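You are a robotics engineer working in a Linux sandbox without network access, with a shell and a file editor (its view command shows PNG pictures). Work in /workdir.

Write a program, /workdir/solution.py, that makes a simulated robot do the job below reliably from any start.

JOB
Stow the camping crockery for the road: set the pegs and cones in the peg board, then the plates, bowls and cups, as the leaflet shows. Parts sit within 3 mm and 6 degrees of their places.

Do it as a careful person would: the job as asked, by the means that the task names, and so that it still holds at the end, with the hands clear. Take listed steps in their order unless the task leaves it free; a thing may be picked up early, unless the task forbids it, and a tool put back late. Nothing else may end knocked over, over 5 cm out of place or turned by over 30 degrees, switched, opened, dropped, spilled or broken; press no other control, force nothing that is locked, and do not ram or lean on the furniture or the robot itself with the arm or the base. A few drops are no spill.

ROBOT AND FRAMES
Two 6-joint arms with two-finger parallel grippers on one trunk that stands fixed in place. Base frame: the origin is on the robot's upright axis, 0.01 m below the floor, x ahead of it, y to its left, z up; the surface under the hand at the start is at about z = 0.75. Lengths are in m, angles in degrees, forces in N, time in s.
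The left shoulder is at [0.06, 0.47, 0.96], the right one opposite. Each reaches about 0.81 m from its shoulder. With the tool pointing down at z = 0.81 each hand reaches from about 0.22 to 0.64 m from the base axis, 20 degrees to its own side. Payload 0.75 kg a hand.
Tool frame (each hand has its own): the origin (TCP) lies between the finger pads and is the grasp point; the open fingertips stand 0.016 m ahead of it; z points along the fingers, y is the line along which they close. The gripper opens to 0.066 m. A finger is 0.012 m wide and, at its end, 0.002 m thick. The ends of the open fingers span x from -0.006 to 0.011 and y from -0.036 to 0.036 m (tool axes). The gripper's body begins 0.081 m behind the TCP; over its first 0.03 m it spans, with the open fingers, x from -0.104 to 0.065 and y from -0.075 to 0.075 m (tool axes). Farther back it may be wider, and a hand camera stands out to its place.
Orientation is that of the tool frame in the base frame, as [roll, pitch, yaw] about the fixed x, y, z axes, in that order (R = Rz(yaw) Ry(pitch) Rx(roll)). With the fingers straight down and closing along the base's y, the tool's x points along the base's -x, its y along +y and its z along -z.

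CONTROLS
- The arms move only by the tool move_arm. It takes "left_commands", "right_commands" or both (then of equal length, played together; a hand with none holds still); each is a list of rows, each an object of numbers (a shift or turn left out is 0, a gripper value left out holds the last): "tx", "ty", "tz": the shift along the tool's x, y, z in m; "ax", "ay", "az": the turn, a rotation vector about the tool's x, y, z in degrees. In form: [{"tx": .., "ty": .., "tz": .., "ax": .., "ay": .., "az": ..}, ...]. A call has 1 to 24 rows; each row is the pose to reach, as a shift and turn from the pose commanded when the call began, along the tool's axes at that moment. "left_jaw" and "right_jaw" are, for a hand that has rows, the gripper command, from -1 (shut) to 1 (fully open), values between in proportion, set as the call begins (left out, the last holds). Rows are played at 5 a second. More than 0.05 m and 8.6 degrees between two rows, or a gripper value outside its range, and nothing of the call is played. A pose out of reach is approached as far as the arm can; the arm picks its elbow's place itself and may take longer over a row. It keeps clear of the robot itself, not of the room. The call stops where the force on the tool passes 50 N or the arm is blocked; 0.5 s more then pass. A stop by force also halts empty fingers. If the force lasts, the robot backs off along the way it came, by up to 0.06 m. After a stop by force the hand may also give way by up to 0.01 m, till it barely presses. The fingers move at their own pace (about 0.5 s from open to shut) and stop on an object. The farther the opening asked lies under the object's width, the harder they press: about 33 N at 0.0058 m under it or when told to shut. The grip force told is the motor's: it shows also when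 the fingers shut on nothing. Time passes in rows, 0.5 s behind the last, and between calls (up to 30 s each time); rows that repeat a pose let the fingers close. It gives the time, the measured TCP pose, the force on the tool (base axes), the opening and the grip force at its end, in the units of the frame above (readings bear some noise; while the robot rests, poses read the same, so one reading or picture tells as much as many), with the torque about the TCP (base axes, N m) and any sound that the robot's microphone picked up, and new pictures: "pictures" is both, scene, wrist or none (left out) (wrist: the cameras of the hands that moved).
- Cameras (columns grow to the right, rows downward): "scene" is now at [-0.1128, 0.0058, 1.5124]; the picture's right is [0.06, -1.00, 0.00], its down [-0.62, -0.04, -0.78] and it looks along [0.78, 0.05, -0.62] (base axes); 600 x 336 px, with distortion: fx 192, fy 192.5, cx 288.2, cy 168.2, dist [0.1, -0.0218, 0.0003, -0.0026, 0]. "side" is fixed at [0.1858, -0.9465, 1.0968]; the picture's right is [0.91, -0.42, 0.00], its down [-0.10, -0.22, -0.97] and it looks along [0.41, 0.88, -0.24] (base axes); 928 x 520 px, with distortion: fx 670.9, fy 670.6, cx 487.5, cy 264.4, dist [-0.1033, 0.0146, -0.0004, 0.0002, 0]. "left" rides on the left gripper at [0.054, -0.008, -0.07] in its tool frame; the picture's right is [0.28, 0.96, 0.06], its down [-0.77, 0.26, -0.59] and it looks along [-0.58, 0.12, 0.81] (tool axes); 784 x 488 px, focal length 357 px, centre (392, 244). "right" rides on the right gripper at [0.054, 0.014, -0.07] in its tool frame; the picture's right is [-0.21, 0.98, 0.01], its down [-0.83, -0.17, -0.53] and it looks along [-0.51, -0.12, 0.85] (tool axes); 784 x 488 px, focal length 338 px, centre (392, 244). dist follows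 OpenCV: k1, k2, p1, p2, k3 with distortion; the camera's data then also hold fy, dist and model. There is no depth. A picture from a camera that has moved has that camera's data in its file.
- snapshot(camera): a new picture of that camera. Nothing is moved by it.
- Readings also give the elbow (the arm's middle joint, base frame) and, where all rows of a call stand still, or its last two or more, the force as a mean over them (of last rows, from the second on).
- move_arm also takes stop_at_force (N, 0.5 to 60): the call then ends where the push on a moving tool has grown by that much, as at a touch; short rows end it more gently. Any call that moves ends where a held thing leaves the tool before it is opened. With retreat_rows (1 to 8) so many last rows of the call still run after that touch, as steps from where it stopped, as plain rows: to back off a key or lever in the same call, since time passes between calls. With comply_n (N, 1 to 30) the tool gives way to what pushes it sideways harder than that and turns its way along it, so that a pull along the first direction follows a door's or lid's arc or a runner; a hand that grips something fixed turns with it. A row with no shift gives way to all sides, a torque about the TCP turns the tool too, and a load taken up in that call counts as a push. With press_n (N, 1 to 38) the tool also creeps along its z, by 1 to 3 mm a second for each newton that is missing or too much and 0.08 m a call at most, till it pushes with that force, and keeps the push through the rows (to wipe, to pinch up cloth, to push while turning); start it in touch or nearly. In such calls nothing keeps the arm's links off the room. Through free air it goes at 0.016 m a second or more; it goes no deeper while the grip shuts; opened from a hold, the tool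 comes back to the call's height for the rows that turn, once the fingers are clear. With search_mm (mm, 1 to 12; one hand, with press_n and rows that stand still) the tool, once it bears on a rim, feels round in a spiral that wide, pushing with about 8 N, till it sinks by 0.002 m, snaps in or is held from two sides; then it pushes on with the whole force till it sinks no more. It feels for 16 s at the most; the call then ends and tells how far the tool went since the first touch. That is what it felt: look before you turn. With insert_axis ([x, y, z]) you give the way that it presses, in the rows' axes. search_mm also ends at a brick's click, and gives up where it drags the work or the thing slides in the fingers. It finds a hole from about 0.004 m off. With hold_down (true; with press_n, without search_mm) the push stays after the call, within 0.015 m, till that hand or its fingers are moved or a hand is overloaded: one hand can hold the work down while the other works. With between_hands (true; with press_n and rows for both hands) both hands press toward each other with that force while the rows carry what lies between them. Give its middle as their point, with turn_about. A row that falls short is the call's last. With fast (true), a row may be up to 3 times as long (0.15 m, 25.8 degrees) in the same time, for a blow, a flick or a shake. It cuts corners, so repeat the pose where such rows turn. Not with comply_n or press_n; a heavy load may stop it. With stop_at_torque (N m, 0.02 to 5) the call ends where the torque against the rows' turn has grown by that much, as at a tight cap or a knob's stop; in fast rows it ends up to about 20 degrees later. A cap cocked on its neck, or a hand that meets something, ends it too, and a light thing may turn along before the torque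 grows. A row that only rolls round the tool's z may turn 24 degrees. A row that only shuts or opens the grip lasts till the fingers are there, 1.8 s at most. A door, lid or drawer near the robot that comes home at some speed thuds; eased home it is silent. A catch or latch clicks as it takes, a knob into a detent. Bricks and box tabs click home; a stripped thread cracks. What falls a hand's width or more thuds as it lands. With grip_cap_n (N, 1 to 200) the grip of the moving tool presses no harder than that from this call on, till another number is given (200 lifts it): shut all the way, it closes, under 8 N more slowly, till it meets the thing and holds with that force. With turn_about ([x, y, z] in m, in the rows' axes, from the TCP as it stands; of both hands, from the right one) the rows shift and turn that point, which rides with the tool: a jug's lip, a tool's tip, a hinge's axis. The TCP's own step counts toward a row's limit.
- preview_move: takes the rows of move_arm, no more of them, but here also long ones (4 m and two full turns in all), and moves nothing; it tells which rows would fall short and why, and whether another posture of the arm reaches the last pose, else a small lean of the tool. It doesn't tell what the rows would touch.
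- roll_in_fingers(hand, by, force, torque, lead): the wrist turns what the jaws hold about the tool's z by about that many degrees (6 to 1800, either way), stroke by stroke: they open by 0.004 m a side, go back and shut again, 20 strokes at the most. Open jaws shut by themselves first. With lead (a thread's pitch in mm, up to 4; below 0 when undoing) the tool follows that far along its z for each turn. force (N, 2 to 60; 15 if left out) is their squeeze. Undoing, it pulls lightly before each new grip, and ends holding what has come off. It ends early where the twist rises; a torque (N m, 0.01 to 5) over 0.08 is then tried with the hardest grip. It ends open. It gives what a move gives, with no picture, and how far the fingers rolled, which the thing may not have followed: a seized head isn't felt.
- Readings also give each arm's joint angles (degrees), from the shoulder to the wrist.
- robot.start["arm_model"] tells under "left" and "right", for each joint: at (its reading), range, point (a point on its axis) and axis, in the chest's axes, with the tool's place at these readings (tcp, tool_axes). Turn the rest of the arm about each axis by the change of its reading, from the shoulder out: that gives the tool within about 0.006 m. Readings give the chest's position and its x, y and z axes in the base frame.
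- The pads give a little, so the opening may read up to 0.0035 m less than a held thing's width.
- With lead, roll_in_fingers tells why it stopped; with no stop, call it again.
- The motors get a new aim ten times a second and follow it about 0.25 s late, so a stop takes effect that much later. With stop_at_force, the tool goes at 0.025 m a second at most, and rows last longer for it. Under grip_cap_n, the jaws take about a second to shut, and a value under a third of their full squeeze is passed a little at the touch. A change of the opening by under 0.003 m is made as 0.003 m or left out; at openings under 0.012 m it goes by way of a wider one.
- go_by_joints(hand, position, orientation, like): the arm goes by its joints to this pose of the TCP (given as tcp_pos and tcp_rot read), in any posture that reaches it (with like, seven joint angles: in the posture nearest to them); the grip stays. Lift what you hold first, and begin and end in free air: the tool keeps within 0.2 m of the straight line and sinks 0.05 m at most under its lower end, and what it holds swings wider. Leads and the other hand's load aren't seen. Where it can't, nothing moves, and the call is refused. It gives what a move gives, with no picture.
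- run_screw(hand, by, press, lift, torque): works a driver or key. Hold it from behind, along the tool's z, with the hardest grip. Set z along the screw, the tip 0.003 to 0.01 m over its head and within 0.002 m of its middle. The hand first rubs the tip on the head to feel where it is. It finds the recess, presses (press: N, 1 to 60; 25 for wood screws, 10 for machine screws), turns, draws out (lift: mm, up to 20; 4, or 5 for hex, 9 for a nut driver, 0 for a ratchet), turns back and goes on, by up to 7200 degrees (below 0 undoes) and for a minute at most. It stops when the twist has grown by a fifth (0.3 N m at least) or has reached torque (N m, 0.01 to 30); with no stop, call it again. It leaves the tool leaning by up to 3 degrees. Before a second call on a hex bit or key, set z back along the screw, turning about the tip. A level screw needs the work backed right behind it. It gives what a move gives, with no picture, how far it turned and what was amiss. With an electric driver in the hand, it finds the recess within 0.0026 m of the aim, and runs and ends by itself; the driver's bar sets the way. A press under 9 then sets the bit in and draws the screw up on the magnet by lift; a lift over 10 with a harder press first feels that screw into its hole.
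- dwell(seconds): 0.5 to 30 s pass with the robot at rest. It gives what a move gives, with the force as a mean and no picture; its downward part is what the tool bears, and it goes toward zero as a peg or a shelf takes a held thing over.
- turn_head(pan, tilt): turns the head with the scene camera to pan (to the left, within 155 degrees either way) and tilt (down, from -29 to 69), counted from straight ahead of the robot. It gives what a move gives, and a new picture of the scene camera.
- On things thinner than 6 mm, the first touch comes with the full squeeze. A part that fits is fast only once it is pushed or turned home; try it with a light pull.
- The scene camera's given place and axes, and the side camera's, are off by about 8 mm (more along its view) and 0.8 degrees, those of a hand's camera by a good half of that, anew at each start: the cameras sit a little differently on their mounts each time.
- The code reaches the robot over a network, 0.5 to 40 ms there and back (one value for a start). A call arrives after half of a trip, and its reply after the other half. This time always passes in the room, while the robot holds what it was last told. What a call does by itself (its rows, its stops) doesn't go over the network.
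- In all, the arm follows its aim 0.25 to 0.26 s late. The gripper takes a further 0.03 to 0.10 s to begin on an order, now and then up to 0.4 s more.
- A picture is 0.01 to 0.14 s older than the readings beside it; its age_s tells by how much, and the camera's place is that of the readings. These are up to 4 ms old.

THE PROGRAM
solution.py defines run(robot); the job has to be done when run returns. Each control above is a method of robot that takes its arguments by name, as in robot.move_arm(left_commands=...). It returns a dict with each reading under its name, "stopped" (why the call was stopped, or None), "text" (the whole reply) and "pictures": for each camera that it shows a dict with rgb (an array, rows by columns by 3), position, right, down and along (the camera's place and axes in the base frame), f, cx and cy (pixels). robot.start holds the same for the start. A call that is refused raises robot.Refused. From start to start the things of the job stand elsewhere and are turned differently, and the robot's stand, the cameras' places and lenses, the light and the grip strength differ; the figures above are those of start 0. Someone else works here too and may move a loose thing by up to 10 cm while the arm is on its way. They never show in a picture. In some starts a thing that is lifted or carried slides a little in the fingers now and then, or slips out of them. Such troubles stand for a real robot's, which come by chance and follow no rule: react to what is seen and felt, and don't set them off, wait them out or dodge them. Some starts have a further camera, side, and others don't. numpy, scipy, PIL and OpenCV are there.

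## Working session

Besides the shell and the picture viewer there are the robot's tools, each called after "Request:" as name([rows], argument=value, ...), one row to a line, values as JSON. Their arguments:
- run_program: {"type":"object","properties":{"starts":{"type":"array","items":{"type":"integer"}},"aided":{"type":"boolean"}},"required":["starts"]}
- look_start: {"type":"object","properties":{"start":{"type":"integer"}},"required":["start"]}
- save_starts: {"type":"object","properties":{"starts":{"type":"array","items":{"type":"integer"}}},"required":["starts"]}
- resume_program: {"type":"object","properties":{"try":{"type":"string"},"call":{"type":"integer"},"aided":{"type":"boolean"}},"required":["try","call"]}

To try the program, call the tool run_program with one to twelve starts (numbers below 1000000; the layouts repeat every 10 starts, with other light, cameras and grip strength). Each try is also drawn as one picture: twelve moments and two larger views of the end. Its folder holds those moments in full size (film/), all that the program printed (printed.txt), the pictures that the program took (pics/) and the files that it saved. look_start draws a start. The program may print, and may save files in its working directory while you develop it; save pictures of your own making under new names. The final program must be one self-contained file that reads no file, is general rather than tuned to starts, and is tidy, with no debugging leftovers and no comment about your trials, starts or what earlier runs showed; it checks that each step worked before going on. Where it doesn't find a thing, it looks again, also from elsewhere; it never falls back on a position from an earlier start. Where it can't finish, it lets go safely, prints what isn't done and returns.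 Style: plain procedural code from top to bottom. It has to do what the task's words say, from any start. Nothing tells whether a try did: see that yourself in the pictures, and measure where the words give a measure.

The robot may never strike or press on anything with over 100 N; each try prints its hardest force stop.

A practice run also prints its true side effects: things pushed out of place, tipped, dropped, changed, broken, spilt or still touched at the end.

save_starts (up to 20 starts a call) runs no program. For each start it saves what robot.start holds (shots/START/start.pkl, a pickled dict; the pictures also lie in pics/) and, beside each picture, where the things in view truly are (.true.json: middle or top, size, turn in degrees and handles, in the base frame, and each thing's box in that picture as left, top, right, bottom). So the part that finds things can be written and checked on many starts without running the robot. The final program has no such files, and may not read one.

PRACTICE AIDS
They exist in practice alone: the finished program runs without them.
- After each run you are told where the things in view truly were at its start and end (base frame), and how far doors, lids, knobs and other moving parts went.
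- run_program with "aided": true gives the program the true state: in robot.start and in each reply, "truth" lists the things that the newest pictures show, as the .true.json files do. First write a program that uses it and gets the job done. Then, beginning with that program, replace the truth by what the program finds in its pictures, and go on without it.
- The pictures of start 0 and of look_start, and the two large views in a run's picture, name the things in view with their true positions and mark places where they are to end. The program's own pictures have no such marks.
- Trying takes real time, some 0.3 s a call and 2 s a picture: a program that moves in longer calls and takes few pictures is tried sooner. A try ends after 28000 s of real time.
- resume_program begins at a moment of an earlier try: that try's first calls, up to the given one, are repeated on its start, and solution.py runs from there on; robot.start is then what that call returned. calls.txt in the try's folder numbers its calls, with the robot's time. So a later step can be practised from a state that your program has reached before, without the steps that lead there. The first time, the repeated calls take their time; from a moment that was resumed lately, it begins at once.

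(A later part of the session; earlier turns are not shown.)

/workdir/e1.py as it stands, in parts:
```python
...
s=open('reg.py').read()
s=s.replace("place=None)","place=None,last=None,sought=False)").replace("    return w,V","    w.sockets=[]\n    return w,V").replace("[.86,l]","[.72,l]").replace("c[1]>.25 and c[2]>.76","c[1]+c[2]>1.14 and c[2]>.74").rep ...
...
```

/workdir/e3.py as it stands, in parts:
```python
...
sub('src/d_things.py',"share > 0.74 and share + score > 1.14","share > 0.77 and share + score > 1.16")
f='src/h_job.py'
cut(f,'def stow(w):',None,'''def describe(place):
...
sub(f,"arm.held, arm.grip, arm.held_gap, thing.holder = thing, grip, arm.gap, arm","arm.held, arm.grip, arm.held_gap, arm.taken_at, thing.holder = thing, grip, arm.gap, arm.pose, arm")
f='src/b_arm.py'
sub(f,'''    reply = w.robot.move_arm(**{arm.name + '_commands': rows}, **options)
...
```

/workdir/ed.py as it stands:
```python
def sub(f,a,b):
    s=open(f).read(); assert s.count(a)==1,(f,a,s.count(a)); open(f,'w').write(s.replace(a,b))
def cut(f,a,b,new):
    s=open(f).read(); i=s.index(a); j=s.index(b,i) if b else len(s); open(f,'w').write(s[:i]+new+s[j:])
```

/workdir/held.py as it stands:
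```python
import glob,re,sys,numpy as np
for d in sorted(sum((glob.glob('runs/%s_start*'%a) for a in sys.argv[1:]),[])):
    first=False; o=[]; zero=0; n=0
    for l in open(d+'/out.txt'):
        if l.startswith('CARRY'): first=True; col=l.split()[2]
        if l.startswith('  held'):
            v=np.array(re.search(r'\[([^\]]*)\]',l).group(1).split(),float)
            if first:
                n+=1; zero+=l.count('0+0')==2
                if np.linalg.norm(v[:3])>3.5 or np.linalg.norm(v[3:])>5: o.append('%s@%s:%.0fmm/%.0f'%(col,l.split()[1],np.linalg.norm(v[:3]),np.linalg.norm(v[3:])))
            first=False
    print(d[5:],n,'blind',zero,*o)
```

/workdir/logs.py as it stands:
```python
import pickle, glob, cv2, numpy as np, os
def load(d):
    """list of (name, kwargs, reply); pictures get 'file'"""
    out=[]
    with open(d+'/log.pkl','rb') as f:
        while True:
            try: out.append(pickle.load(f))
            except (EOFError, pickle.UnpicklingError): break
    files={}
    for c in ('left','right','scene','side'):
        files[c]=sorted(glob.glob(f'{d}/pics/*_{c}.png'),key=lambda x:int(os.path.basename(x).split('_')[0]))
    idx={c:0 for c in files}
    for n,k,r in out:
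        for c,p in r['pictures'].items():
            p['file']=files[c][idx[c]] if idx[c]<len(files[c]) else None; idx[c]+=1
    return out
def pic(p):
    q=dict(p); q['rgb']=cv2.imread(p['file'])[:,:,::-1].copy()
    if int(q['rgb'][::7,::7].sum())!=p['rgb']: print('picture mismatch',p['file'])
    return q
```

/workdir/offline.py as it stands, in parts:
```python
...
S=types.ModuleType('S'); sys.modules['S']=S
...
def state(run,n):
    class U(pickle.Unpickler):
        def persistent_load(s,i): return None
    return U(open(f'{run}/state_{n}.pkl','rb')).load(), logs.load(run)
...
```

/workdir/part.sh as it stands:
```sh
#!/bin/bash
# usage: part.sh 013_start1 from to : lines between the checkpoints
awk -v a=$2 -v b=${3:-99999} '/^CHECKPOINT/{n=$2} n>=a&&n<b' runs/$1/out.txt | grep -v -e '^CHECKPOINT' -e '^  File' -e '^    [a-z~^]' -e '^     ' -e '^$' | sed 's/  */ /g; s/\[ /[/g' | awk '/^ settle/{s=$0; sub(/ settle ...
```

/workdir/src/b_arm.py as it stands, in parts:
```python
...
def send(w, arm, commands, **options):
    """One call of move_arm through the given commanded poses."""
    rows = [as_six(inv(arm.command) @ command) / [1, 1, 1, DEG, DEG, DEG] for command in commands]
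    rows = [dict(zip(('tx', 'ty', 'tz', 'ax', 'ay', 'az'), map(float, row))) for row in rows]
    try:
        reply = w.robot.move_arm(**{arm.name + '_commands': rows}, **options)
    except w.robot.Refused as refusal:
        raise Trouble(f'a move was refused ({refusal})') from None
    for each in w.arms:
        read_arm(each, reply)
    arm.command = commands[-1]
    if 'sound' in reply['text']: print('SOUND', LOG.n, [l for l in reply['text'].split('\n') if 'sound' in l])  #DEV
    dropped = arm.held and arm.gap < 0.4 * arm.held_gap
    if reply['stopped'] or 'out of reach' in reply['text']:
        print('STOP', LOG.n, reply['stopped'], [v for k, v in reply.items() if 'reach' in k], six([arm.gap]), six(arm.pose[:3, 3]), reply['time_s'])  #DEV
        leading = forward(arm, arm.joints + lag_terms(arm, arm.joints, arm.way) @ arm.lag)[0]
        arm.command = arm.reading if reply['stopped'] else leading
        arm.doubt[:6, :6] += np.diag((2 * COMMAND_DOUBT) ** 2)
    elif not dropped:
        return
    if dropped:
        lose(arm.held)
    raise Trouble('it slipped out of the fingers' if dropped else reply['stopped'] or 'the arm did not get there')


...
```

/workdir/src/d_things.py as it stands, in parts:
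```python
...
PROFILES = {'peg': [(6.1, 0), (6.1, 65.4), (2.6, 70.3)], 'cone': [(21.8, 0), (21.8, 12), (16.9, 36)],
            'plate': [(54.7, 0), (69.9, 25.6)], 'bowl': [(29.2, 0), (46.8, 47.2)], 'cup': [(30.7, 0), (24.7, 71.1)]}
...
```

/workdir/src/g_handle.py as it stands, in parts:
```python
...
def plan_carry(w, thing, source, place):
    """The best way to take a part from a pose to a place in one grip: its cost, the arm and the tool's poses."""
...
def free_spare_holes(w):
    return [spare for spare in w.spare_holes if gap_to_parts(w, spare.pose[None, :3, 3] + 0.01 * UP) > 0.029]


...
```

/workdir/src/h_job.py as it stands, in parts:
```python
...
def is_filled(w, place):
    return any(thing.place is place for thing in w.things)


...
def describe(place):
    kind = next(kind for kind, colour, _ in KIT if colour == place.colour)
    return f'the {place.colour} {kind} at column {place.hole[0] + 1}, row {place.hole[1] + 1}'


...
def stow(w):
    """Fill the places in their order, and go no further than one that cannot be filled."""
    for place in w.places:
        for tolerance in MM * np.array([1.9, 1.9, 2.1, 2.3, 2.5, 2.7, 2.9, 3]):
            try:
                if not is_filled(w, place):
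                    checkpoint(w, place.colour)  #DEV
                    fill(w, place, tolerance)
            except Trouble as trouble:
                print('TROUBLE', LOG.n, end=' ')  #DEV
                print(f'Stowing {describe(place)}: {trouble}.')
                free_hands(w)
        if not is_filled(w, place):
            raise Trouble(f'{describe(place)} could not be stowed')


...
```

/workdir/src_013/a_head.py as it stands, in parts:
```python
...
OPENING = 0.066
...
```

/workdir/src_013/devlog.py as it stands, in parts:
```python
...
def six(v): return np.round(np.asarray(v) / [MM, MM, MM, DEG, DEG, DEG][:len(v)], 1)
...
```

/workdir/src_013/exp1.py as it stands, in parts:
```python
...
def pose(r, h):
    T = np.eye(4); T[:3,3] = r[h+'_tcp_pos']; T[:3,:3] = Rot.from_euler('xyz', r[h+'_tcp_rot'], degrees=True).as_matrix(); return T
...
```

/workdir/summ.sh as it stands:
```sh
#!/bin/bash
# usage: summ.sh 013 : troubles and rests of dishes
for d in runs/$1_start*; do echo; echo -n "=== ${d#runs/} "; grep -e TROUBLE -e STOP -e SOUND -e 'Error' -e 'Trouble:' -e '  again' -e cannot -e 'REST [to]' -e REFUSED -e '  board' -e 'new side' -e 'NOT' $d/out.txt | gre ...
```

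```bash
cd /workdir && cp -r src src_019 && ./summ.sh 019 110; grep -c DOUBT runs/019*/out.txt | tr '\n' ' '; python3 held.py 019 | head -30
```

```text
=== 019_start23 t[0.4 0.1 0.5]0.2 t[0.7 0. 0.5]1.2 o[0.1 1.2 0.6]0.1 o[3.5 -3.5 -0.8]0.1 o[0.6 -0. -0.8]0.1 
 board 667 24 9.987540253429376 [-0.3 0. 0. 0. 0. 0. ] 
 board 674 17 7.988239094087899 [-0.3 0.1 0. 0. 0. 0. ] 
=== 019_start26 
 new side 0.0 t[0.4 -0. 0.7]0.7 t[0.7 0.3 0.6]0.6 o[-0.4 0.4 0.8]0.1 o[-0.3 0.3 -0.4]0.1 
 board 632 15 6.994538394307786 [0.1 -0.1 0. 0. 0. 0. ] 
 board 639 13 6.992595774201412 [-0.1 0.1 0. 0. 0. 0. ] 
=== 019_start27 t[0.2 -0.1 0.8]0.9 t[2.3 -0.9 -0.7]0.2 t[0. 0. -0.4]0.2 o[1.3 0. 0.9]0.2 o[-1.1 -0.5 -0.6]0.3 
STOP 640 stopped in row 1 (right hand): the held thing left the tool; the commanded pose is now the measured o 
TROUBLE held 640 stopped in row 1 (right hand): the held thing left the tool; the commanded pose is now the me 
TROUBLE 641 Stowing the yellow cup at column 6, row 1: it slipped out of the fingers. 
 again 648 yellow [-30.6 -11. 12.4] [-0.92 -0.38 -0.09] 
 board 697 14 6 [0. 0. 0. 0. 0. 0.] 
 board 704 21 8.995023691203322 [0.1 0. 0. 0. 0. 0. ] 
=== 019_start28 t[0.5 -0. 0.5]0.4 t[0.3 -1.5 0.2]1.0 o[-0.2 0.2 0.7]0.1 o[-0.1 0.2 -0.2]0.1 
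 board 546 20 6.98038489939923 [0.2 0.5 0. 0. 0. 0. ] 
 board 554 14 8.997804632122378 [-0. 0.1 0. 0. 0. 0. ] 
=== 019_start29 
TROUBLE 429 Stowing the teal plate at column 2, row 3: it is not where it was. 
 again 438 teal [67.3 -13.2 -17.4] [ 0. -0. 1.] t[1.1 -1.4 0.5]0.1 t[-2.2 0.4 -0.3]1.0 t[0.5 -0.4 -0.8]0.1 o[1.8 -0.7 0.7]0.1 o[2. 2. 0.6]0.1 o[1.2 0.2 0.7]0.1 o[1. 0. 0.1]0.1 
 board 730 24 7.997090821759418 [-0.1 0. 0. 0. 0. 0. ] 
 board 736 15 8.987085592879556 [0.3 -0.1 0. 0. 0. 0. ] 
=== 019_start31 t[0.8 -0.7 0.6]0.2 t[2. -0.8 0. ]1.0 t[-0.7 -0.6 -0.7]0.1 o[0.1 0.7 0.8]0.0 o[0. 0.8 -0.2]0.2 
TROUBLE 524 Stowing the yellow cup at column 2, row 1: it is not where it was. 
 again 531 yellow [30.6 -51.2 -19. ] [-0. 0. 1.] 
 board 675 20 9.988474687216346 [-0.1 0.3 0. 0. 0. 0. ] 
 board 682 16 7.991880023913831 [-0.2 0.1 0. 0. 0. 0. ] 
=== 019_start32 t[0.5 0.3 0.4]0.4 t[0.9 0.2 0.4]0.6 o[1.8 0.5 0.7]0.1 o[-0.3 0.7 0.7]0.0 o[0. -0. -0.]0.1 
 board 696 13 6 [0. 0. 0. 0. 0. 0.] 
 board 702 15 8.980798548777623 [-0.4 0.3 0. 0. 0. 0. ] 
=== 019_start37 t[0.1 0.4 0.5]0.2 t[1.8 -0. -0.3]0.8 t[-0.5 0.5 -0.6]0.5 o[1.8 1.3 0.8]0.0 o[0.5 1.3 0.8]0.0 o[0.2 0.8 -0.7]0.2 
 board 658 21 7.98963434101494 [0.2 -0.2 0. 0. 0. 0. ] 
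 board 664 17 9.991483419934028 [0.1 0.2 0. 0. 0. 0. ] 
runs/019_start23/out.txt:0 runs/019_start26/out.txt:0 runs/019_start27/out.txt:0 runs/019_start28/out.txt:0 runs/019_start29/out.txt:0 runs/019_start31/out.txt:0 runs/019_start32/out.txt:0 runs/019_start37/out.txt:0 019_start23 21 blind 0
019_start26 21 blind 0
019_start27 22 blind 0 grey@296:6mm/0
019_start28 20 blind 0
019_start29 24 blind 0 teal@450:5mm/2 yellow@651:5mm/2
019_start31 22 blind 1
019_start32 20 blind 1
019_start37 22 blind 0
```

View /workdir/runs/019_start27/film.png

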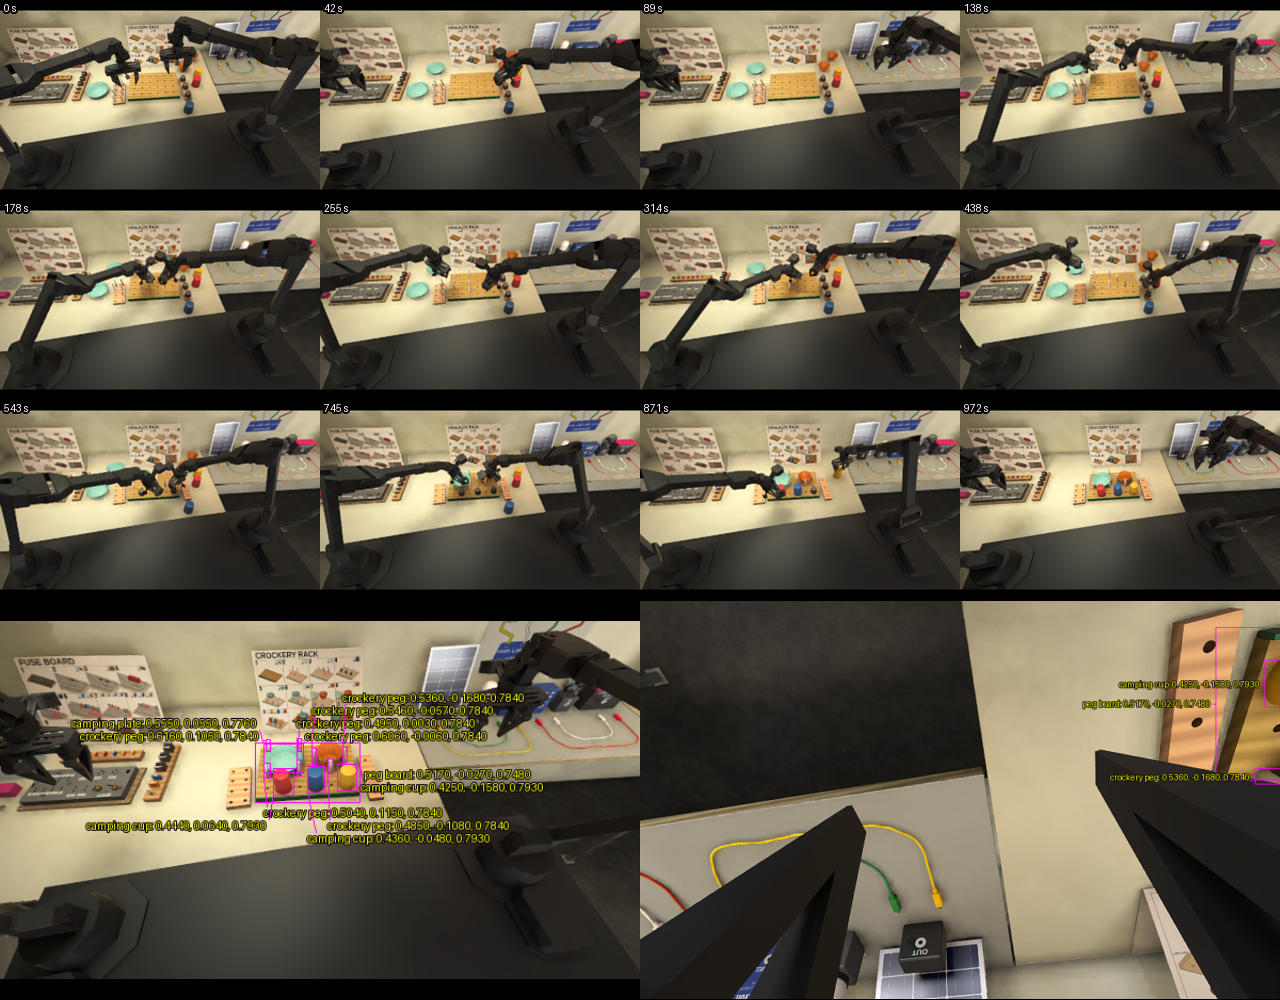

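```bash
cd /workdir && ./part.sh 019_start27 630 690 | cut -c1-220 | head -30; cat > e4.py <<'E'
from ed import sub, cut
sub('src/b_arm.py',"dropped = arm.held and arm.gap < 0.4 * arm.held_gap","dropped = arm.held and (arm.gap < 0.4 * arm.held_gap or 'left the tool' in reply['text'])")
sub('src/h_job.py',"""        if not is_filled(w, place):
            raise""","""        if not is_filled(w, place):
            if 'DROPS' in globals(): print('NOT FILLED', describe(place)); continue  #DEV
            raise""")
E
python3 e4.py; cat > src/drops.py <<'E'


# ---- development: let go of parts on the way, to practise the recovery
DROPS = None
KINDS = {'peg': 8, 'cone': 3, 'plate': 2, 'bowl': 2, 'cup': 3}
_travel, _follow, _take = travel, follow, take
def take(w, carry):
    global DROPS, RNG, COUNT
    if DROPS is None:
        RNG = np.random.default_rng(int(abs(w.calibration[5]) * 1e6)); COUNT = dict.fromkeys(PROFILES, 0)
        DROPS = {k: 1 + RNG.integers(n) for k, n in KINDS.items()}
    _take(w, carry)
    COUNT[carry.thing.kind] += 1
    carry.arm.doomed = DROPS.get(carry.thing.kind) == COUNT[carry.thing.kind]
def follow(w, arm, path, free=True):
    if arm.held and free and getattr(arm, 'doomed', False) and len(path) > 10:
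        arm.doomed = False
        k = int(len(path) * RNG.uniform(0, 0.9) ** 2) + 1
        _follow(w, arm, path[:k], free)
        print('DROP', LOG.n, arm.held.kind, six(arm.held.pose[:3, 3] - w.board[:3, 3]))
        for jaw in (min(1, 2 * (arm.gap + 0.012) / OPENING - 1), -1):
            w.robot.move_arm(**{arm.name + '_commands': [{}] * 4, arm.name + '_jaw': jaw})
        path = path[k:]
    _follow(w, arm, path, free)
E
sed -i "s/-e TROUBLE -e STOP/-e DROP -e DOUBT -e TROUBLE -e STOP/; s/-e '  board' //" summ.sh; ./build.sh src/drops.py
```

```text
CARRY 633 yellow (5, 0) right direct cost 0.0 from [568.8 -375.5 737.9] tilt 12 cpu 0.0
 before grip 636 [-0.7 -0.1 0.1 -0. -0.1 0. ] 0.95 0.66s[1. -0.6 0.6]
 shut 638 [52.9] 15.0 [2.5 -0.1 0.8 0.1 -0.5 -0. ]
STOP 640 stopped in row 1 (right hand): the held thing left the tool; the commanded pose is now the measured one [] [29.7] [574.5 -375.1 829.3] 873.6
TROUBLE held 640 stopped in row 1 (right hand): the held thing left the tool; the commanded pose is now the measured one
TROUBLE 641 Stowing the yellow cup at column 6, row 1: it slipped out of the fingers.
 cand yellow [543.7 -384.9 768.9] [-0.92 -0.38 -0.09] 3 0.76 0.93
 again 648 yellow [-30.6 -11. 12.4] [-0.92 -0.38 -0.09]
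CARRY 648 yellow (5, 0) right direct cost 1.7 from [543.7 -384.9 768.9] tilt 47 cpu 0.2
 before grip 652 [0.2 0.5 0.3 -0.2 0.4 0. ] 0.95 0.61s[2.5 -1. 1.1]s[1.4 0. 0.1]
 shut 655 [54.] 15.2 [1.5 -0.1 0.2 0.3 0. -0.3]
 held 661 [-0.6 0.1 0.2 0.2 0. -0.2] 0.89 0.61 3+5[-1. 0.4 -0. ] 0+3[0.2 -0.7 0.4] [54.]
 at [0.5 -2.2 59.1] lean 0.7 [-inf]s[0.6 -1.8 43.8]s[-0.8 1.5 0.8]s[0. 0.7 0.4] d[3.1] [0.6 -0.3] [3.3] d[-1.] [1.7 0.1] [1.]
 held 667 [1. -0.5 1.2 -0.3 1.9 0.4] 0.87 0.52 3+4[-1.9 0.7 -0. ] 2+1[1.3 0.3 -0.2] [54.]
 at [1.7 -1.4 -0.5] lean 1.6 [-inf]s[2.6 -1. -3.6]s[1. -0.1 -1.2]s[0.6 -0.5 -0.4] d[-1.] [0.9 1. ] [0.3]
 held 672 [-0.5 0.3 -0.7 0.2 -0.7 -0.3] 0.88 0.53 3+4[-1.2 0.5 0.1] 0+1[0.1 -0.1 0.2] [54.]
 at [0.8 1.6 1.2] lean 1.2 [-inf]s[0.1 1.4 -1.9]s[0.7 -0.1 -0.3] d[-1.] [1.5 -0.3] [0.4]
 held 676 [0.5 -0.2 0.7 -0.4 1.3 0.5] 0.80 0.51 3+4[-2.1 0.8 -0.1] 2+1[1.4 0.4 -0.1] [54.]
 at [1.7 -1. -0.4] lean 1.2 [-inf]s[2.5 -0.8 -3.5]s[0.4 -0.4 -0.5] d[-1.] [-0.6 0.9] [0.5]
 held 680 [-0.2 0.1 -0.5 0.3 -0.6 -0.4] 0.88 0.57 3+4[-1.4 0.7 0.1] 0+1[0. -0.3 -0.1] [54.]
 at [-1. 1.1 1. ] lean 0.9 [-inf]s[-1.5 1.1 -2. ]s[0.7 -1.1 -1.3]s[-0.4 -0.1 -0.3] d[-1.] [0.4 -0.3] [0.]
 held 685 [-0.4 -0.3 0.1 -0.1 0.6 0.1] 0.92 0.56 3+4[-1. 0.6 0.1] 0+1[0.1 -0.3 0.3] [54.]
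 at [-0.3 -0.4 0.3] lean 0.8 [-inf]
 put 691 1.00 0.71 3+4[-0.7 0.3 0.1] 3+6[-0.2 -0.1 0.5]
 REST yellow [0. 1. 0.4] lean 0.2 board [1.7 1.8 0.2]
```

Request:
run_program(starts=[1,2,9,11,12,17,19,22])

```text
start 1: the program ran to its end; ended at 1018 s after 683 calls; force stops 0; side effects: crock peg4 was dropped, not set down; picture: runs/020_start1/film.png
truly, at the start (base frame, m): 
truly, at the end (base frame, m): peg board middle [0.504, -0.055, 0.757], turned -97.0 degrees; crockery peg middle [0.597, -0.037, 0.794], turned -107.0 degrees; crockery peg middle [0.611, 0.078, 0.794], turned -82.0 degrees; crockery peg middle [0.481, -0.024, 0.794], turned -112.0 degrees; crockery peg middle [0.532, -0.088, 0.794], turned -103.0 degrees; crockery peg middle [0.583, -0.151, 0.794], turned -172.0 degrees; crockery peg middle [0.518, -0.203, 0.794], turned -142.0 degrees; crockery peg middle [0.495, 0.091, 0.794], turned -112.0 degrees; crockery peg middle [0.468, -0.139, 0.794], turned -122.0 degrees; cup cone middle [0.418, -0.074, 0.778], turned -80.0 degrees; camping cup middle [0.432, 0.041, 0.803], turned -44.0 degrees; cup cone middle [0.431, 0.041, 0.778], turned -67.0 degrees; camping cup middle [0.418, -0.074, 0.803], turned -52.0 degrees; cup cone middle [0.404, -0.189, 0.778], turned -77.0 degrees; camping cup middle [0.405, -0.188, 0.803], turned -59.0 degrees; camping plate middle [0.547, 0.027, 0.779], turned -161.0 degrees
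Everything is stowed.
real time 959 cpu 85

start 2: the program ran to its end; ended at 1491 s after 973 calls; force stops 0; side effects: none; picture: runs/020_start2/film.png
truly, at the start (base frame, m): 
truly, at the end (base frame, m): peg board middle [0.511, -0.044, 0.75], turned -95.0 degrees; crockery peg middle [0.612, 0.09, 0.786], turned -94.0 degrees; crockery peg middle [0.602, -0.023, 0.786], turned -126.0 degrees; crockery peg middle [0.489, -0.014, 0.786], turned -112.0 degrees; crockery peg middle [0.394, 0.23, 0.764], turned 1.0 degrees; crockery peg middle [0.498, 0.1, 0.786], turned -107.0 degrees; crockery peg middle [0.593, -0.137, 0.786], turned -125.0 degrees; crockery peg middle [0.541, -0.075, 0.786], turned -130.0 degrees; crockery peg middle [0.531, -0.188, 0.786], turned -136.0 degrees; cup cone middle [0.418, -0.179, 0.771], turned -80.0 degrees; camping cup middle [0.438, 0.047, 0.795], turned -53.0 degrees; cup cone middle [0.437, 0.048, 0.771], turned -69.0 degrees; camping cup middle [0.428, -0.067, 0.795], turned -40.0 degrees; cup cone middle [0.427, -0.066, 0.771], turned -78.0 degrees; camping cup middle [0.418, -0.177, 0.795], turned -73.0 degrees; camping plate middle [0.551, 0.038, 0.778], turned -2.0 degrees
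Not stowed: the white peg at column 5, row 2.
real time 1353 cpu 168

start 9: the program ran to its end; ended at 1945 s after 1346 calls; force stops 0; side effects: none; picture: runs/020_start9/film.png
truly, at the start (base frame, m): 
truly, at the end (base frame, m): peg board middle [0.534, -0.073, 0.751], turned -98.0 degrees; crockery peg middle [0.633, 0.046, 0.785], turned -94.0 degrees; crockery peg middle [0.441, 0.132, 0.785], turned 101.0 degrees; crockery peg middle [0.514, -0.043, 0.785], turned -110.0 degrees; crockery peg middle [0.618, -0.058, 0.785], turned -113.0 degrees; crockery peg middle [0.529, 0.061, 0.785], turned -104.0 degrees; crockery peg middle [0.559, -0.103, 0.785], turned -122.0 degrees; crockery peg middle [0.603, -0.162, 0.785], turned -143.0 degrees; crockery peg middle [0.575, 0.118, 0.786], turned -79.0 degrees; cup cone middle [0.47, 0.017, 0.771], turned -86.0 degrees; camping cup middle [0.47, 0.017, 0.793], turned -35.0 degrees; cup cone middle [0.44, -0.191, 0.771], turned -113.0 degrees; camping cup middle [0.455, -0.087, 0.793], turned -89.0 degrees; cup cone middle [0.455, -0.087, 0.771], turned -75.0 degrees; camping cup middle [0.44, -0.191, 0.793], turned -85.0 degrees; camping plate middle [0.573, 0.002, 0.778], turned 125.0 degrees
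Not stowed: the white peg at column 6, row 3; the white peg at column 5, row 2; the orange bowl at column 5, row 3.
real time 1741 cpu 267

start 11: the program ran to its end; ended at 1250 s after 786 calls; force stops 0; side effects: none; picture: runs/020_start11/film.png
truly, at the start (base frame, m): 
truly, at the end (base frame, m): peg board middle [0.51, -0.054, 0.757], turned -96.0 degrees; crockery peg middle [0.602, -0.036, 0.794], turned -107.0 degrees; crockery peg middle [0.616, 0.08, 0.794], turned -91.0 degrees; crockery peg middle [0.487, -0.023, 0.794], turned -117.0 degrees; crockery peg middle [0.5, 0.093, 0.794], turned -102.0 degrees; crockery peg middle [0.539, -0.087, 0.794], turned -112.0 degrees; crockery peg middle [0.526, -0.201, 0.794], turned -137.0 degrees; crockery peg middle [0.589, -0.15, 0.794], turned -143.0 degrees; crockery peg middle [0.474, -0.137, 0.794], turned -123.0 degrees; cup cone middle [0.424, -0.073, 0.778], turned -79.0 degrees; camping cup middle [0.437, 0.042, 0.803], turned -44.0 degrees; cup cone middle [0.411, -0.188, 0.778], turned -76.0 degrees; camping cup middle [0.423, -0.073, 0.803], turned -50.0 degrees; cup cone middle [0.436, 0.042, 0.778], turned -62.0 degrees; camping cup middle [0.411, -0.188, 0.803], turned -59.0 degrees; camping plate middle [0.552, 0.028, 0.779], turned -166.0 degrees
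Everything is stowed.
real time 1084 cpu 118

start 12: the program ran to its end; ended at 5608 s after 4468 calls; force stops 0; side effects: none; picture: runs/020_start12/film.png
truly, at the start (base frame, m): 
truly, at the end (base frame, m): peg board middle [0.511, -0.046, 0.75], turned -94.0 degrees; crockery peg middle [0.611, 0.089, 0.786], turned -91.0 degrees; crockery peg middle [0.602, -0.025, 0.786], turned -134.0 degrees; crockery peg middle [0.488, -0.016, 0.786], turned -109.0 degrees; crockery peg middle [0.473, 0.05, 0.764], turned 7.0 degrees; crockery peg middle [0.496, 0.098, 0.786], turned -109.0 degrees; crockery peg middle [0.593, -0.138, 0.786], turned -127.0 degrees; crockery peg middle [0.541, -0.077, 0.786], turned -110.0 degrees; crockery peg middle [0.532, -0.191, 0.786], turned -140.0 degrees; cup cone middle [0.418, -0.182, 0.771], turned -91.0 degrees; camping cup middle [0.436, 0.046, 0.795], turned -52.0 degrees; cup cone middle [0.436, 0.045, 0.771], turned -69.0 degrees; camping cup middle [0.426, -0.067, 0.795], turned 160.0 degrees; cup cone middle [0.428, -0.068, 0.771], turned -78.0 degrees; camping cup middle [0.42, -0.18, 0.795], turned -66.0 degrees; camping plate middle [0.549, 0.037, 0.772], turned -132.0 degrees
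Not stowed: the white peg at column 5, row 2; the orange bowl at column 5, row 3.
real time 7355 cpu 390

start 17: the program ran to its end; ended at 1260 s after 781 calls; force stops 0; side effects: crock peg5 was dropped, not set down; picture: runs/020_start17/film.png
truly, at the start (base frame, m): 
truly, at the end (base frame, m): peg board middle [0.518, -0.027, 0.748], turned -95.0 degrees; crockery peg middle [0.608, -0.007, 0.784], turned -99.0 degrees; crockery peg middle [0.618, 0.105, 0.784], turned -81.0 degrees; crockery peg middle [0.496, 0.003, 0.784], turned -110.0 degrees; crockery peg middle [0.546, -0.058, 0.784], turned -89.0 degrees; crockery peg middle [0.507, 0.115, 0.784], turned -100.0 degrees; crockery peg middle [0.5, 0.191, 0.784], turned 161.0 degrees; crockery peg middle [0.597, -0.118, 0.784], turned -122.0 degrees; crockery peg middle [0.536, -0.169, 0.784], turned -130.0 degrees; cup cone middle [0.435, -0.047, 0.769], turned -77.0 degrees; camping cup middle [0.21, -0.044, 0.765], turned -13.0 degrees; cup cone middle [0.446, 0.065, 0.769], turned -70.0 degrees; camping cup middle [0.436, -0.046, 0.793], turned -76.0 degrees; cup cone middle [0.425, -0.158, 0.769], turned -75.0 degrees; camping cup middle [0.425, -0.158, 0.793], turned -61.0 degrees; camping plate middle [0.557, 0.054, 0.77], turned -157.0 degrees
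Not stowed: the white peg at column 5, row 2; the red cup at column 2, row 1.
real time 1157 cpu 156

start 19: the program ran to its end; ended at 1575 s after 1019 calls; force stops 0; side effects: none; picture: runs/020_start19/film.png
truly, at the start (base frame, m): 
truly, at the end (base frame, m): peg board middle [0.53, -0.077, 0.751], turned -98.0 degrees; crockery peg middle [0.63, 0.043, 0.785], turned -83.0 degrees; crockery peg middle [0.615, -0.062, 0.785], turned -119.0 degrees; crockery peg middle [0.511, -0.048, 0.785], turned -109.0 degrees; crockery peg middle [0.541, -0.211, 0.785], turned 26.0 degrees; crockery peg middle [0.525, 0.057, 0.785], turned -105.0 degrees; crockery peg middle [0.522, 0.125, 0.785], turned -37.0 degrees; crockery peg middle [0.601, -0.166, 0.785], turned -140.0 degrees; crockery peg middle [0.556, -0.106, 0.785], turned -114.0 degrees; cup cone middle [0.466, 0.012, 0.771], turned -86.0 degrees; camping cup middle [0.465, 0.012, 0.793], turned -35.0 degrees; cup cone middle [0.437, -0.196, 0.771], turned -120.0 degrees; camping cup middle [0.451, -0.092, 0.793], turned -91.0 degrees; cup cone middle [0.451, -0.092, 0.771], turned -77.0 degrees; camping cup middle [0.438, -0.195, 0.793], turned -85.0 degrees; camping plate middle [0.571, -0.002, 0.777], turned 125.0 degrees
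Not stowed: the white peg at column 5, row 2.
real time 1424 cpu 182

start 22: the program ran to its end; ended at 1278 s after 853 calls; force stops 0; side effects: none; picture: runs/020_start22/film.png
truly, at the start (base frame, m): 
truly, at the end (base frame, m): peg board middle [0.514, -0.045, 0.75], turned -95.0 degrees; crockery peg middle [0.614, 0.09, 0.786], turned -94.0 degrees; crockery peg middle [0.605, -0.024, 0.786], turned -126.0 degrees; crockery peg middle [0.491, -0.014, 0.786], turned -112.0 degrees; crockery peg middle [0.595, -0.137, 0.786], turned -130.0 degrees; crockery peg middle [0.501, 0.099, 0.786], turned -115.0 degrees; crockery peg middle [0.534, -0.189, 0.786], turned -133.0 degrees; crockery peg middle [0.543, -0.076, 0.786], turned -132.0 degrees; crockery peg middle [0.482, -0.128, 0.786], turned -118.0 degrees; cup cone middle [0.43, -0.066, 0.771], turned -76.0 degrees; camping cup middle [0.44, 0.047, 0.795], turned -53.0 degrees; cup cone middle [0.439, 0.047, 0.771], turned -70.0 degrees; camping cup middle [0.43, -0.066, 0.795], turned -41.0 degrees; cup cone middle [0.421, -0.179, 0.771], turned -5.0 degrees; camping cup middle [0.421, -0.178, 0.795], turned -75.0 degrees; camping plate middle [0.551, 0.037, 0.778], turned -110.0 degrees
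Everything is stowed.
real time 1191 cpu 120
```

```bash
cd /workdir; cat > dsum.sh <<'E'
#!/bin/bash
for d in runs/$1_start*; do echo; echo -n "=== ${d#runs/} "; grep -e DROP -e TROUBLE -e Error -e '  again' -e 'NOT' -e REFUSED -e Freeing $d/out.txt | grep -v 'slipped out' | sed 's/  */ /g; s/\[ /[/g; s/Stowing the //; s/ at column.*:/:/; s/TROUBLE/T/; s/it is not where it was/moved/; s/\.[0-9] / /g; s/\.[0-9]\]/]/g' | uniq | head -${2:-22} | awk '/DROP/{printf "\n%s", $0; next} {printf " | %s", substr($0,1,70)}'; done; echo
E
chmod +x dsum.sh; ./dsum.sh 020
```

```text
=== 020_start1 
DROP 165 peg [77 -95 88] |  again 176 white [-3. -1 -0. ] [-0. -0. 1.]
DROP 306 cone [-97 -101 44] |  again 433 teal [-24 23 -19] [0. 0. 1.]
DROP 467 bowl [50 -127 86] |  again 479 orange [46. -55 0] [0. 0. 1.]
=== 020_start11 
DROP 114 peg [-38 233. 35] |  again 126 white [-26 85 0] [-0. 0. 1.]
DROP 358 cone [-67 -227 41] |  again 370 grey [35 -93 0] [-0. -0. 1.]
DROP 401 plate [-8 379. 3] |  again 431 teal [-41 296 -19] [0. 0. 1.]
DROP 525 bowl [128 -271. 6] |  again 543 orange [110 -179 -18] [-0. 0. 1.]
DROP 614 cup [74 -370 17] |  again 686 yellow [146 -455. -19] [0. 0. 1.]
=== 020_start12 
DROP 160 peg [1 97 98] |  again 171 white [163 -6 -21] [-0.45 -0.83 0.34] | T 269 white peg: no grip takes it to its place. | T 270 white peg: no grip takes it to its place. | NOT FILLED the white peg at column 5, row 2
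DROP 307 cone [22 -245. 26]
DROP 361 plate [129. 213 99] |  again 391 teal [66 211 -18] [-0. -0. 1.] | T held 444 it cannot be made out in the fingers | T held 462 it cannot be made out in the fingers | T held 480 it cannot be made out in the fingers | T held 552 it cannot be made out in the fingers | T held 570 it cannot be made out in the fingers | T held 668 it cannot be made out in the fingers | T held 686 it cannot be made out in the fingers | T held 805 it does not go into its place | T held 879 it cannot be made out in the fingers | T held 897 it cannot be made out in the fingers | T 914 teal plate: it did not stay where it was put. |  again 920 teal [-1 -0 -19. ] [-0. 0. 1.] | T held 1000 it does not go into its place | T held 1073 it does not go into its place
=== 020_start17 
DROP 209 peg [-21 218 93. ] |  again 233 white [276. -134 7] [0.27 -0.94 -0 ] | T 283 white peg: no grip takes it to its place. | T 284 white peg: no grip takes it to its place. | NOT FILLED the white peg at column 5, row 2
DROP 317 cone [-107 -136. 42]
DROP 379 plate [145 183 84. ] |  again 403 teal [106 180 -18] [-0. -0. 1.]
DROP 605 cup [-67 76 86] | T 677 red cup: the part was not found. | NOT FILLED the red cup at column 2, row 1 | T 751 white peg: no grip takes it to its place. | NOT FILLED the white peg at column 5, row 2 | T 751 red cup: the part was not found. | NOT FILLED the red cup at column 2, row 1 | T 765 white peg: no grip takes it to its place. | NOT FILLED the white peg at column 5, row 2 | T 765 red cup: the part was not found. | NOT FILLED the red cup at column 2, row 1
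=== 020_start19 
DROP 149 peg [-23 175. 107] |  again 160 white [125 -54 11] [0.71 0.45 -0.54] | T 163 white peg: moved. |  again 171 white [-14. -9 6] [-0.08 1. -0.01] | T 327 white peg: no grip takes it to its place. | T 328 white peg: no grip takes it to its place. | NOT FILLED the white peg at column 5, row 2
DROP 387 cone [-97 -119 39] |  again 399 grey [0 -0 -0. ] [-0. 0. 1.]
DROP 446 plate [-135 382 11] |  again 456 teal [-112 86 -17] [-0. -0. 1.]
DROP 574 bowl [221 -277 41] |  again 597 orange [-1 2 3] [0.01 0.01 1. ] | T 711 orange bowl: it did not stay where it was put. |  again 718 orange [-2 4. 4] [0.03 0.02 1. ] | NOT FILLED the orange bowl at column 5, row 3
DROP 829 cup [-173. -280. 29] |  again 854 blue [-79 -248 -17] [0. -0. 1.] | T 920 white peg: no grip takes it to its place. | NOT FILLED the white peg at column 5, row 2 | T 946 orange bowl: moved. |  again 961 orange [197 -209. -16] [0.03 0. 1. ]
=== 020_start2 
DROP 173 peg [-121 224 98] |  again 184 white [124 -71 7] [0.57 0 -0.44] | T 343 white peg: no grip takes it to its place. | T 344 white peg: no grip takes it to its place. | NOT FILLED the white peg at column 5, row 2
DROP 408 cone [-131 -230 39] |  again 420 grey [-35 -92 0] [-0. 0. 1.]
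DROP 455 plate [157 300 7] |  again 485 teal [127 216 -18] [-0. -0. 1.] | T 524 teal plate: moved. |  again 533 teal [-97 -0 -19] [0. 0. 1.]
DROP 583 bowl [147 -266 7] |  again 601 orange [128 -174 -18] [0. 0. 1.]
DROP 736 cup [74 -348 88] |  again 798 yellow [160 -327 -18] [0. 0. 1.] | T 943 white peg: no grip takes it to its place. | NOT FILLED the white peg at column 5, row 2 | T 957 white peg: no grip takes it to its place. | NOT FILLED the white peg at column 5, row 2
=== 020_start22 
DROP 138 peg [-70 273 27]
DROP 385 cone [-18 -128 101] |  again 397 grey [66 -107 14] [-0. 0. 1.]
DROP 577 bowl [143 -267 6] |  again 595 orange [121 -180 -18] [0. -0. 1.]
DROP 722 cup [76 -363. 10. ] |  again 784 yellow [166 -343 -18] [0. 0. 1.]
=== 020_start9 
DROP 43 peg [-95 214 28. ] |  again 54 white [119 -172 -0] [0.44 0.85 -0.29] | T 250 white peg: no grip takes it to its place. | T 251 white peg: no grip takes it to its place. | NOT FILLED the white peg at column 6, row 3 | T 251 white peg: no grip takes it to its place. | NOT FILLED the white peg at column 5, row 2
DROP 310 cone [-58 -217 25] |  again 322 grey [40 -97 0. ] [-0. -0. 1.]
DROP 466 bowl [244 -347 12] |  again 501 orange [-5 7 6] [0. -0.02 1. ] | NOT FILLED the orange bowl at column 5, row 3
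DROP 701 cup [72 -368 7] |  again 756 yellow [91 -441 -18] [-0. 0. 1.] | T 850 white peg: no grip takes it to its place. | NOT FILLED the white peg at column 6, row 3 | T 850 white peg: no grip takes it to its place. | NOT FILLED the white peg at column 5, row 2 | T 854 orange bowl: moved. |  again 886 orange [-7 6 5] [-0.02 -0.02 1. ] | NOT FILLED the orange bowl at column 5, row 3 | T 1112 white peg: no grip takes it to its place.
```

```bash
cd /workdir && for s in 9:43 12:160 17:209 19:149 2:173; do echo "== $s"; awk -v a=${s#*:} '/^DROP/&&$2==a{p=1} p{print} p&&/  again/{exit}' runs/020_start${s%:*}/out.txt | grep -e cand -e check | sed 's/  */ /g; s/\[ /[/g' | awk '/check/{printf "c%s ", $NF; next} {printf "\n%s", $0}' | cut -c1-90 | tail -7; echo; done; ls runs/020_start{9,12,17,19,2}/m*f1.jpg | head -40 | tr '\n' ' '; cat mont.py crop.py
```

```text
== 9:43
c0.56 
 cand white [720.2 -195. 773.1] [0.48 -0.74 -0.47] 3 0.69 0.73
 cand white [723.4 -180.1 771.5] [0.47 -0.76 -0.45] 3 0.63 0.70
 cand white [731.9 -233.5 759.7] [0.44 0.85 -0.29] 3 0.63 0.80

== 12:160
c1.00 c1.00 c1.00 c0.99 
 cand white [758.1 -139. 736.9] [-0.45 -0.83 0.34] 3 0.68 0.81

== 17:209
c1.00 c0.96 c0.99 c0.99 c0.93 c0.94 c0.99 c0.97 c0.98 c0.98 c0.96 c0.99 c0.96 c0.99 c0.99 
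 cand white [714.4 -126.1 763.9] [0.27 -0.94 -0.2 ] 3 0.52 0.77

== 19:149
c0.99 c1.00 c0.94 c0.97 c0.87 
 cand white [718.5 -222.4 770.9] [0.71 0.45 -0.54] 3 0.63 0.86

== 2:173
c1.00 c0.98 c0.98 
 cand white [718.3 -200.5 768.3] [0.55 0.72 -0.44] 3 0.64 0.76
 cand white [719.7 -207.6 765.8] [0.57 0.7 -0.44] 3 0.64 0.77

runs/020_start12/m0171_rf1.jpg runs/020_start12/m0391_lf1.jpg runs/020_start12/m0920_lf1.jpg runs/020_start12/m3092_rf1.jpg runs/020_start12/m3192_rf1.jpg runs/020_start12/m3232_rf1.jpg runs/020_start12/m3548_lf1.jpg runs/020_start17/m0233_lf1.jpg runs/020_start17/m0403_lf1.jpg runs/020_start19/m0160_rf1.jpg runs/020_start19/m0171_lf1.jpg runs/020_start19/m0399_rf1.jpg runs/020_start19/m0456_lf1.jpg runs/020_start19/m0597_rf1.jpg runs/020_start19/m0718_rf1.jpg runs/020_start19/m0854_rf1.jpg runs/020_start19/m0961_rf1.jpg runs/020_start2/m0184_rf1.jpg runs/020_start2/m0420_rf1.jpg runs/020_start2/m0485_lf1.jpg runs/020_start2/m0533_lf1.jpg runs/020_start2/m0601_rf1.jpg runs/020_start2/m0798_rf1.jpg runs/020_start9/m0054_rf1.jpg runs/020_start9/m0322_rf1.jpg runs/020_start9/m0501_lf1.jpg runs/020_start9/m0756_rf1.jpg runs/020_start9/m0886_lf1.jpg import sys, cv2, numpy as np, os
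# usage: mont.py out cols scale rot files...
out, cols, sc, rot = sys.argv[1], int(sys.argv[2]), float(sys.argv[3]), int(sys.argv[4])
ims=[]
for f in sys.argv[5:]:
    im=cv2.imread(f)
    if rot: im=im[::-1,::-1].copy()
    im=cv2.resize(im,(int(784*sc),int(488*sc)),interpolation=cv2.INTER_CUBIC if sc>1 else cv2.INTER_AREA)
    cv2.putText(im,os.path.basename(f)[:-4],(5,18),0,0.55,(0,255,255),2)
    ims.append(im)
while len(ims)%cols: ims.append(ims[0]*0)
cv2.imwrite(out,np.vstack([np.hstack(ims[i:i+cols]) for i in range(0,len(ims),cols)]))
import sys, cv2, numpy as np, os
# usage: crop.py cols size files...  : crops overlays about their magenta dots
cols,size=int(sys.argv[1]),int(sys.argv[2]); ims=[]
for f in sys.argv[3:]:
    im=cv2.imread(f); a=im.astype(int); d=(np.minimum(a[...,0],a[...,2])-a[...,1]).astype(np.float32); m=d-cv2.medianBlur(d,5)*0-cv2.blur(d,(15,15))>45
    y,x=np.nonzero(m)
    if len(x)>10:
        x0,x1,y0,y1=*np.percentile(x,[3,97]),*np.percentile(y,[3,97]); c=((x0+x1)/2,(y0+y1)/2); h=max(x1-x0,y1-y0)*.65+20
    else: c=(784,488); h=500
    k=size/2/h; im=cv2.warpAffine(im,np.float32([[k,0,size/2-k*c[0]],[0,k,size/2-k*c[1]]]),(size,size),flags=cv2.INTER_AREA)
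    cv2.putText(im,os.path.basename(f)[:-4],(5,18),0,0.55,(0,255,255),2); ims.append(im)
while len(ims)%cols: ims.append(ims[0]*0)
cv2.imwrite('v/a.png',np.vstack([np.hstack(ims[i:i+cols]) for i in range(0,len(ims),cols)]))
```

```bash
cd /workdir && python3 mont.py v/a.png 3 0.65 0 runs/020_start9/m0054_rf{0,1,2}.jpg runs/020_start19/m0160_rf1.jpg runs/020_start19/m0171_lf1.jpg runs/020_start12/m0171_rf1.jpg; ./part.sh 020_start9 0 60 | tail -12 | cut -c1-150
```

```text
 cand white [723.4 -180.1 771.5] [0.47 -0.76 -0.45] 3 0.63 0.70
 cand white [731.9 -233.5 759.7] [0.44 0.85 -0.29] 3 0.63 0.80
 again 54 white [119.7 -172.4 -0.3] [0.44 0.85 -0.29]
CARRY 54 white (2, 3) right direct cost 1.0 from [476.2 132.4 760.1] tilt 54 cpu 1.0
 before grip 57 [0.2 -1.2 -0. -0. -0. 0. ] 0.91 0.55s[-0.6 0. -1.4]
 shut 59 [10.1] 32.6 [0.4 0.8 -0.3 -0.2 -0.2 0.5]
 held 64 [-0. 0.2 -0.9 -0.1 0. 0.1] 0.95 0.46 16+0[-0.3 -0.3 -0.2] 2+0[0.2 0.2 0.3] [10.1]
 at [0.6 -0.2 31.1] lean 0.3 [-inf]s[0.6 -0.2 14.8]s[-1.4 2. 0.1]s[-2.4 2.2 -1.4]s[-1.4 1.7 1.3] d[10.5] [-0.1 -0.5] [11.4] d[4.8] [-0.4 -0.3] [5.7] d
 held 73 [0.2 0. -0.2 0.1 0.1 -0.1] 0.97 0.39 12+0[-0.2 -0.5 -0.3] 5+0[-0. -0. 0.3] [10.3]
 at [0.5 0.2 0.2] lean 0.3 [-inf]
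 put 78 0.96 0.54 13+0[-0.4 -0.2 -0.3] 5+0[-0.1 -0.4 0.1]
 REST white [0.5 0.2 0.2] lean 0.1 board [0. 0.7 0.1]
```

View /workdir/v/a.png

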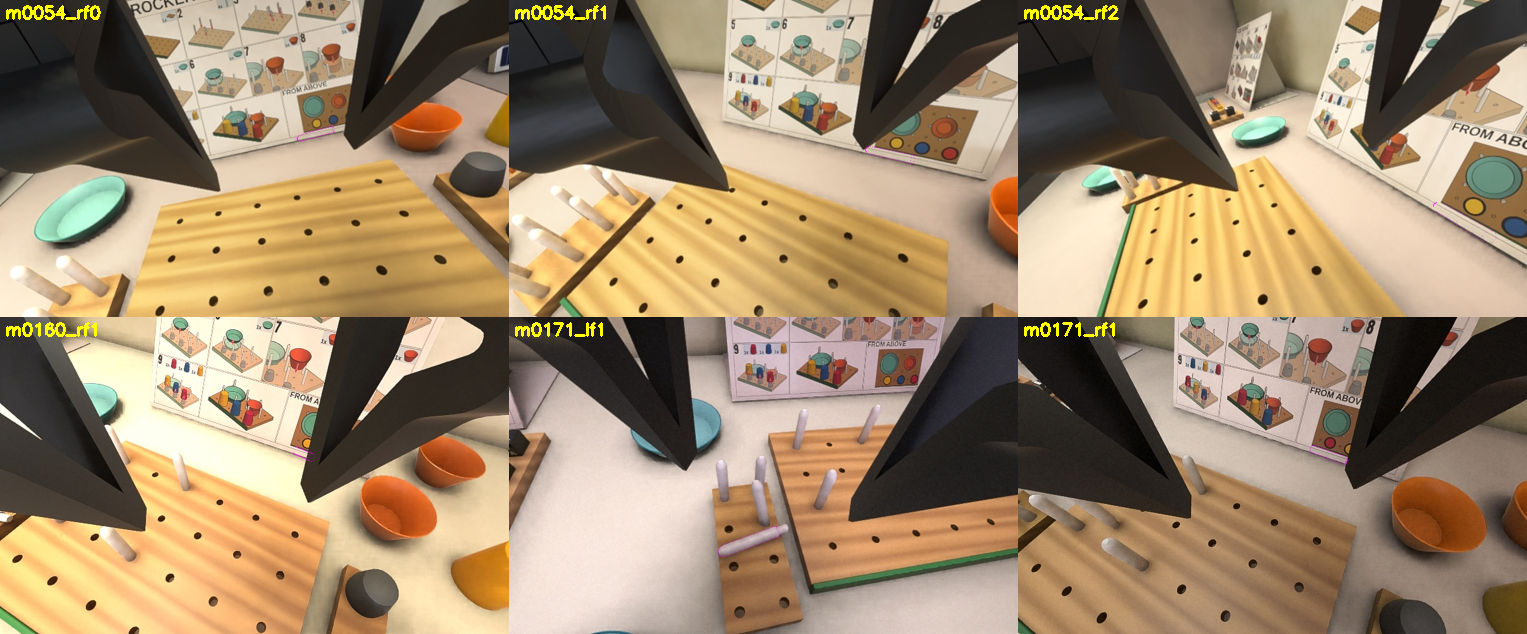

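```bash
cd /workdir; grep -e CARRY -e TROUBLE runs/020_start19/out.txt | head -16 | tr -s ' ' | cut -c1-100; cat > an29.py <<'E'
from offline import *
for run,n in (('9',250),('19',327)):
    w,L=state('runs/020_start'+run,n)
    place=[p for p in w.places if not S.is_filled(w,p)][0]
    print(run,place.hole,'spare',len(S.free_spare_holes(w)))
    for t in w.things:
        if t.kind=='peg' and not t.place:
            print(S.six(t.pose[:3,3]),t.pose[:3,2],'direct %.1f'%S.plan_carry(w,t,t.pose,place).cost,'to spare',[round(float(S.plan_carry(w,t,t.pose,s).cost),1) for s in w.spare_holes],'onward',[round(float(S.plan_carry(w,t,s.pose,place).cost),1) for s in w.spare_holes])
    print(len(w.sockets))
E
python3 an29.py
```

```text
CARRY 35 white (2, 3) right direct cost 0.6 from [433.1 137.1 759.9] tilt 48 cpu 1.4
CARRY 61 white (0, 3) left direct cost 0.7 from [438. 179.7 759.9] tilt 48 cpu 2.4
CARRY 93 white (2, 1) left direct cost 0.4 from [480.8 174.8 759.8] tilt 42 cpu 3.1
CARRY 119 white (0, 1) left direct cost 0.0 from [523.7 169.9 759.8] tilt 24 cpu 1.0
CARRY 140 white (4, 3) right direct cost 0.9 from [476. 132.1 759.8] tilt 54 cpu 0.9
TROUBLE 152 Stowing the white peg at column 5, row 4: it slipped out of the fingers.
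CARRY 160 white (4, 3) left relay cost 0.1 from [518.8 127.2 759.8] tilt 30 cpu 2.3
TROUBLE 163 Stowing the white peg at column 5, row 4: it is not where it was.
CARRY 171 white (4, 3) left relay cost 0.1 from [568.6 163. 759.7] tilt 30 cpu 2.7
CARRY 193 white (4, 3) right direct cost 0.0 from [457.5 -41.4 759.7] tilt 18 cpu 0.8
CARRY 219 white (3, 2) left relay cost 0.1 from [563.5 120.3 759.8] tilt 30 cpu 2.0
CARRY 242 white (3, 2) right direct cost 0.0 from [458.3 -41.8 759.8] tilt 18 cpu 0.7
CARRY 268 white (5, 2) left relay cost 4.2 from [504.8 117.7 766. ] tilt 24 cpu 3.9
CARRY 301 white (5, 2) right direct cost 0.0 from [457.9 -41.7 759.7] tilt 18 cpu 0.4
TROUBLE 327 Stowing the white peg at column 5, row 2: no grip takes it to its place.
TROUBLE 328 Stowing the white peg at column 5, row 2: no grip takes it to its place.
9 (5, 2) spare 4
[ 731.9 -233.5  759.7] [ 0.44  0.85 -0.29] direct 12.0 to spare [12.0, 12.0, 12.0, 12.0] onward [0.0, 0.0, 0.0, 0.0]
[809.1  92.4 760.1] [0. 0. 1.] direct 12.0 to spare [12.0, 12.0, 12.0, 12.0] onward [0.0, 0.0, 0.0, 0.0]
11
19 (4, 1) spare 4
[ 718.5 -222.4  770.9] [ 0.71  0.45 -0.54] direct 12.0 to spare [12.0, 12.0, 12.0, 12.0] onward [0.0, 0.0, 0.0, 0.0]
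11
```

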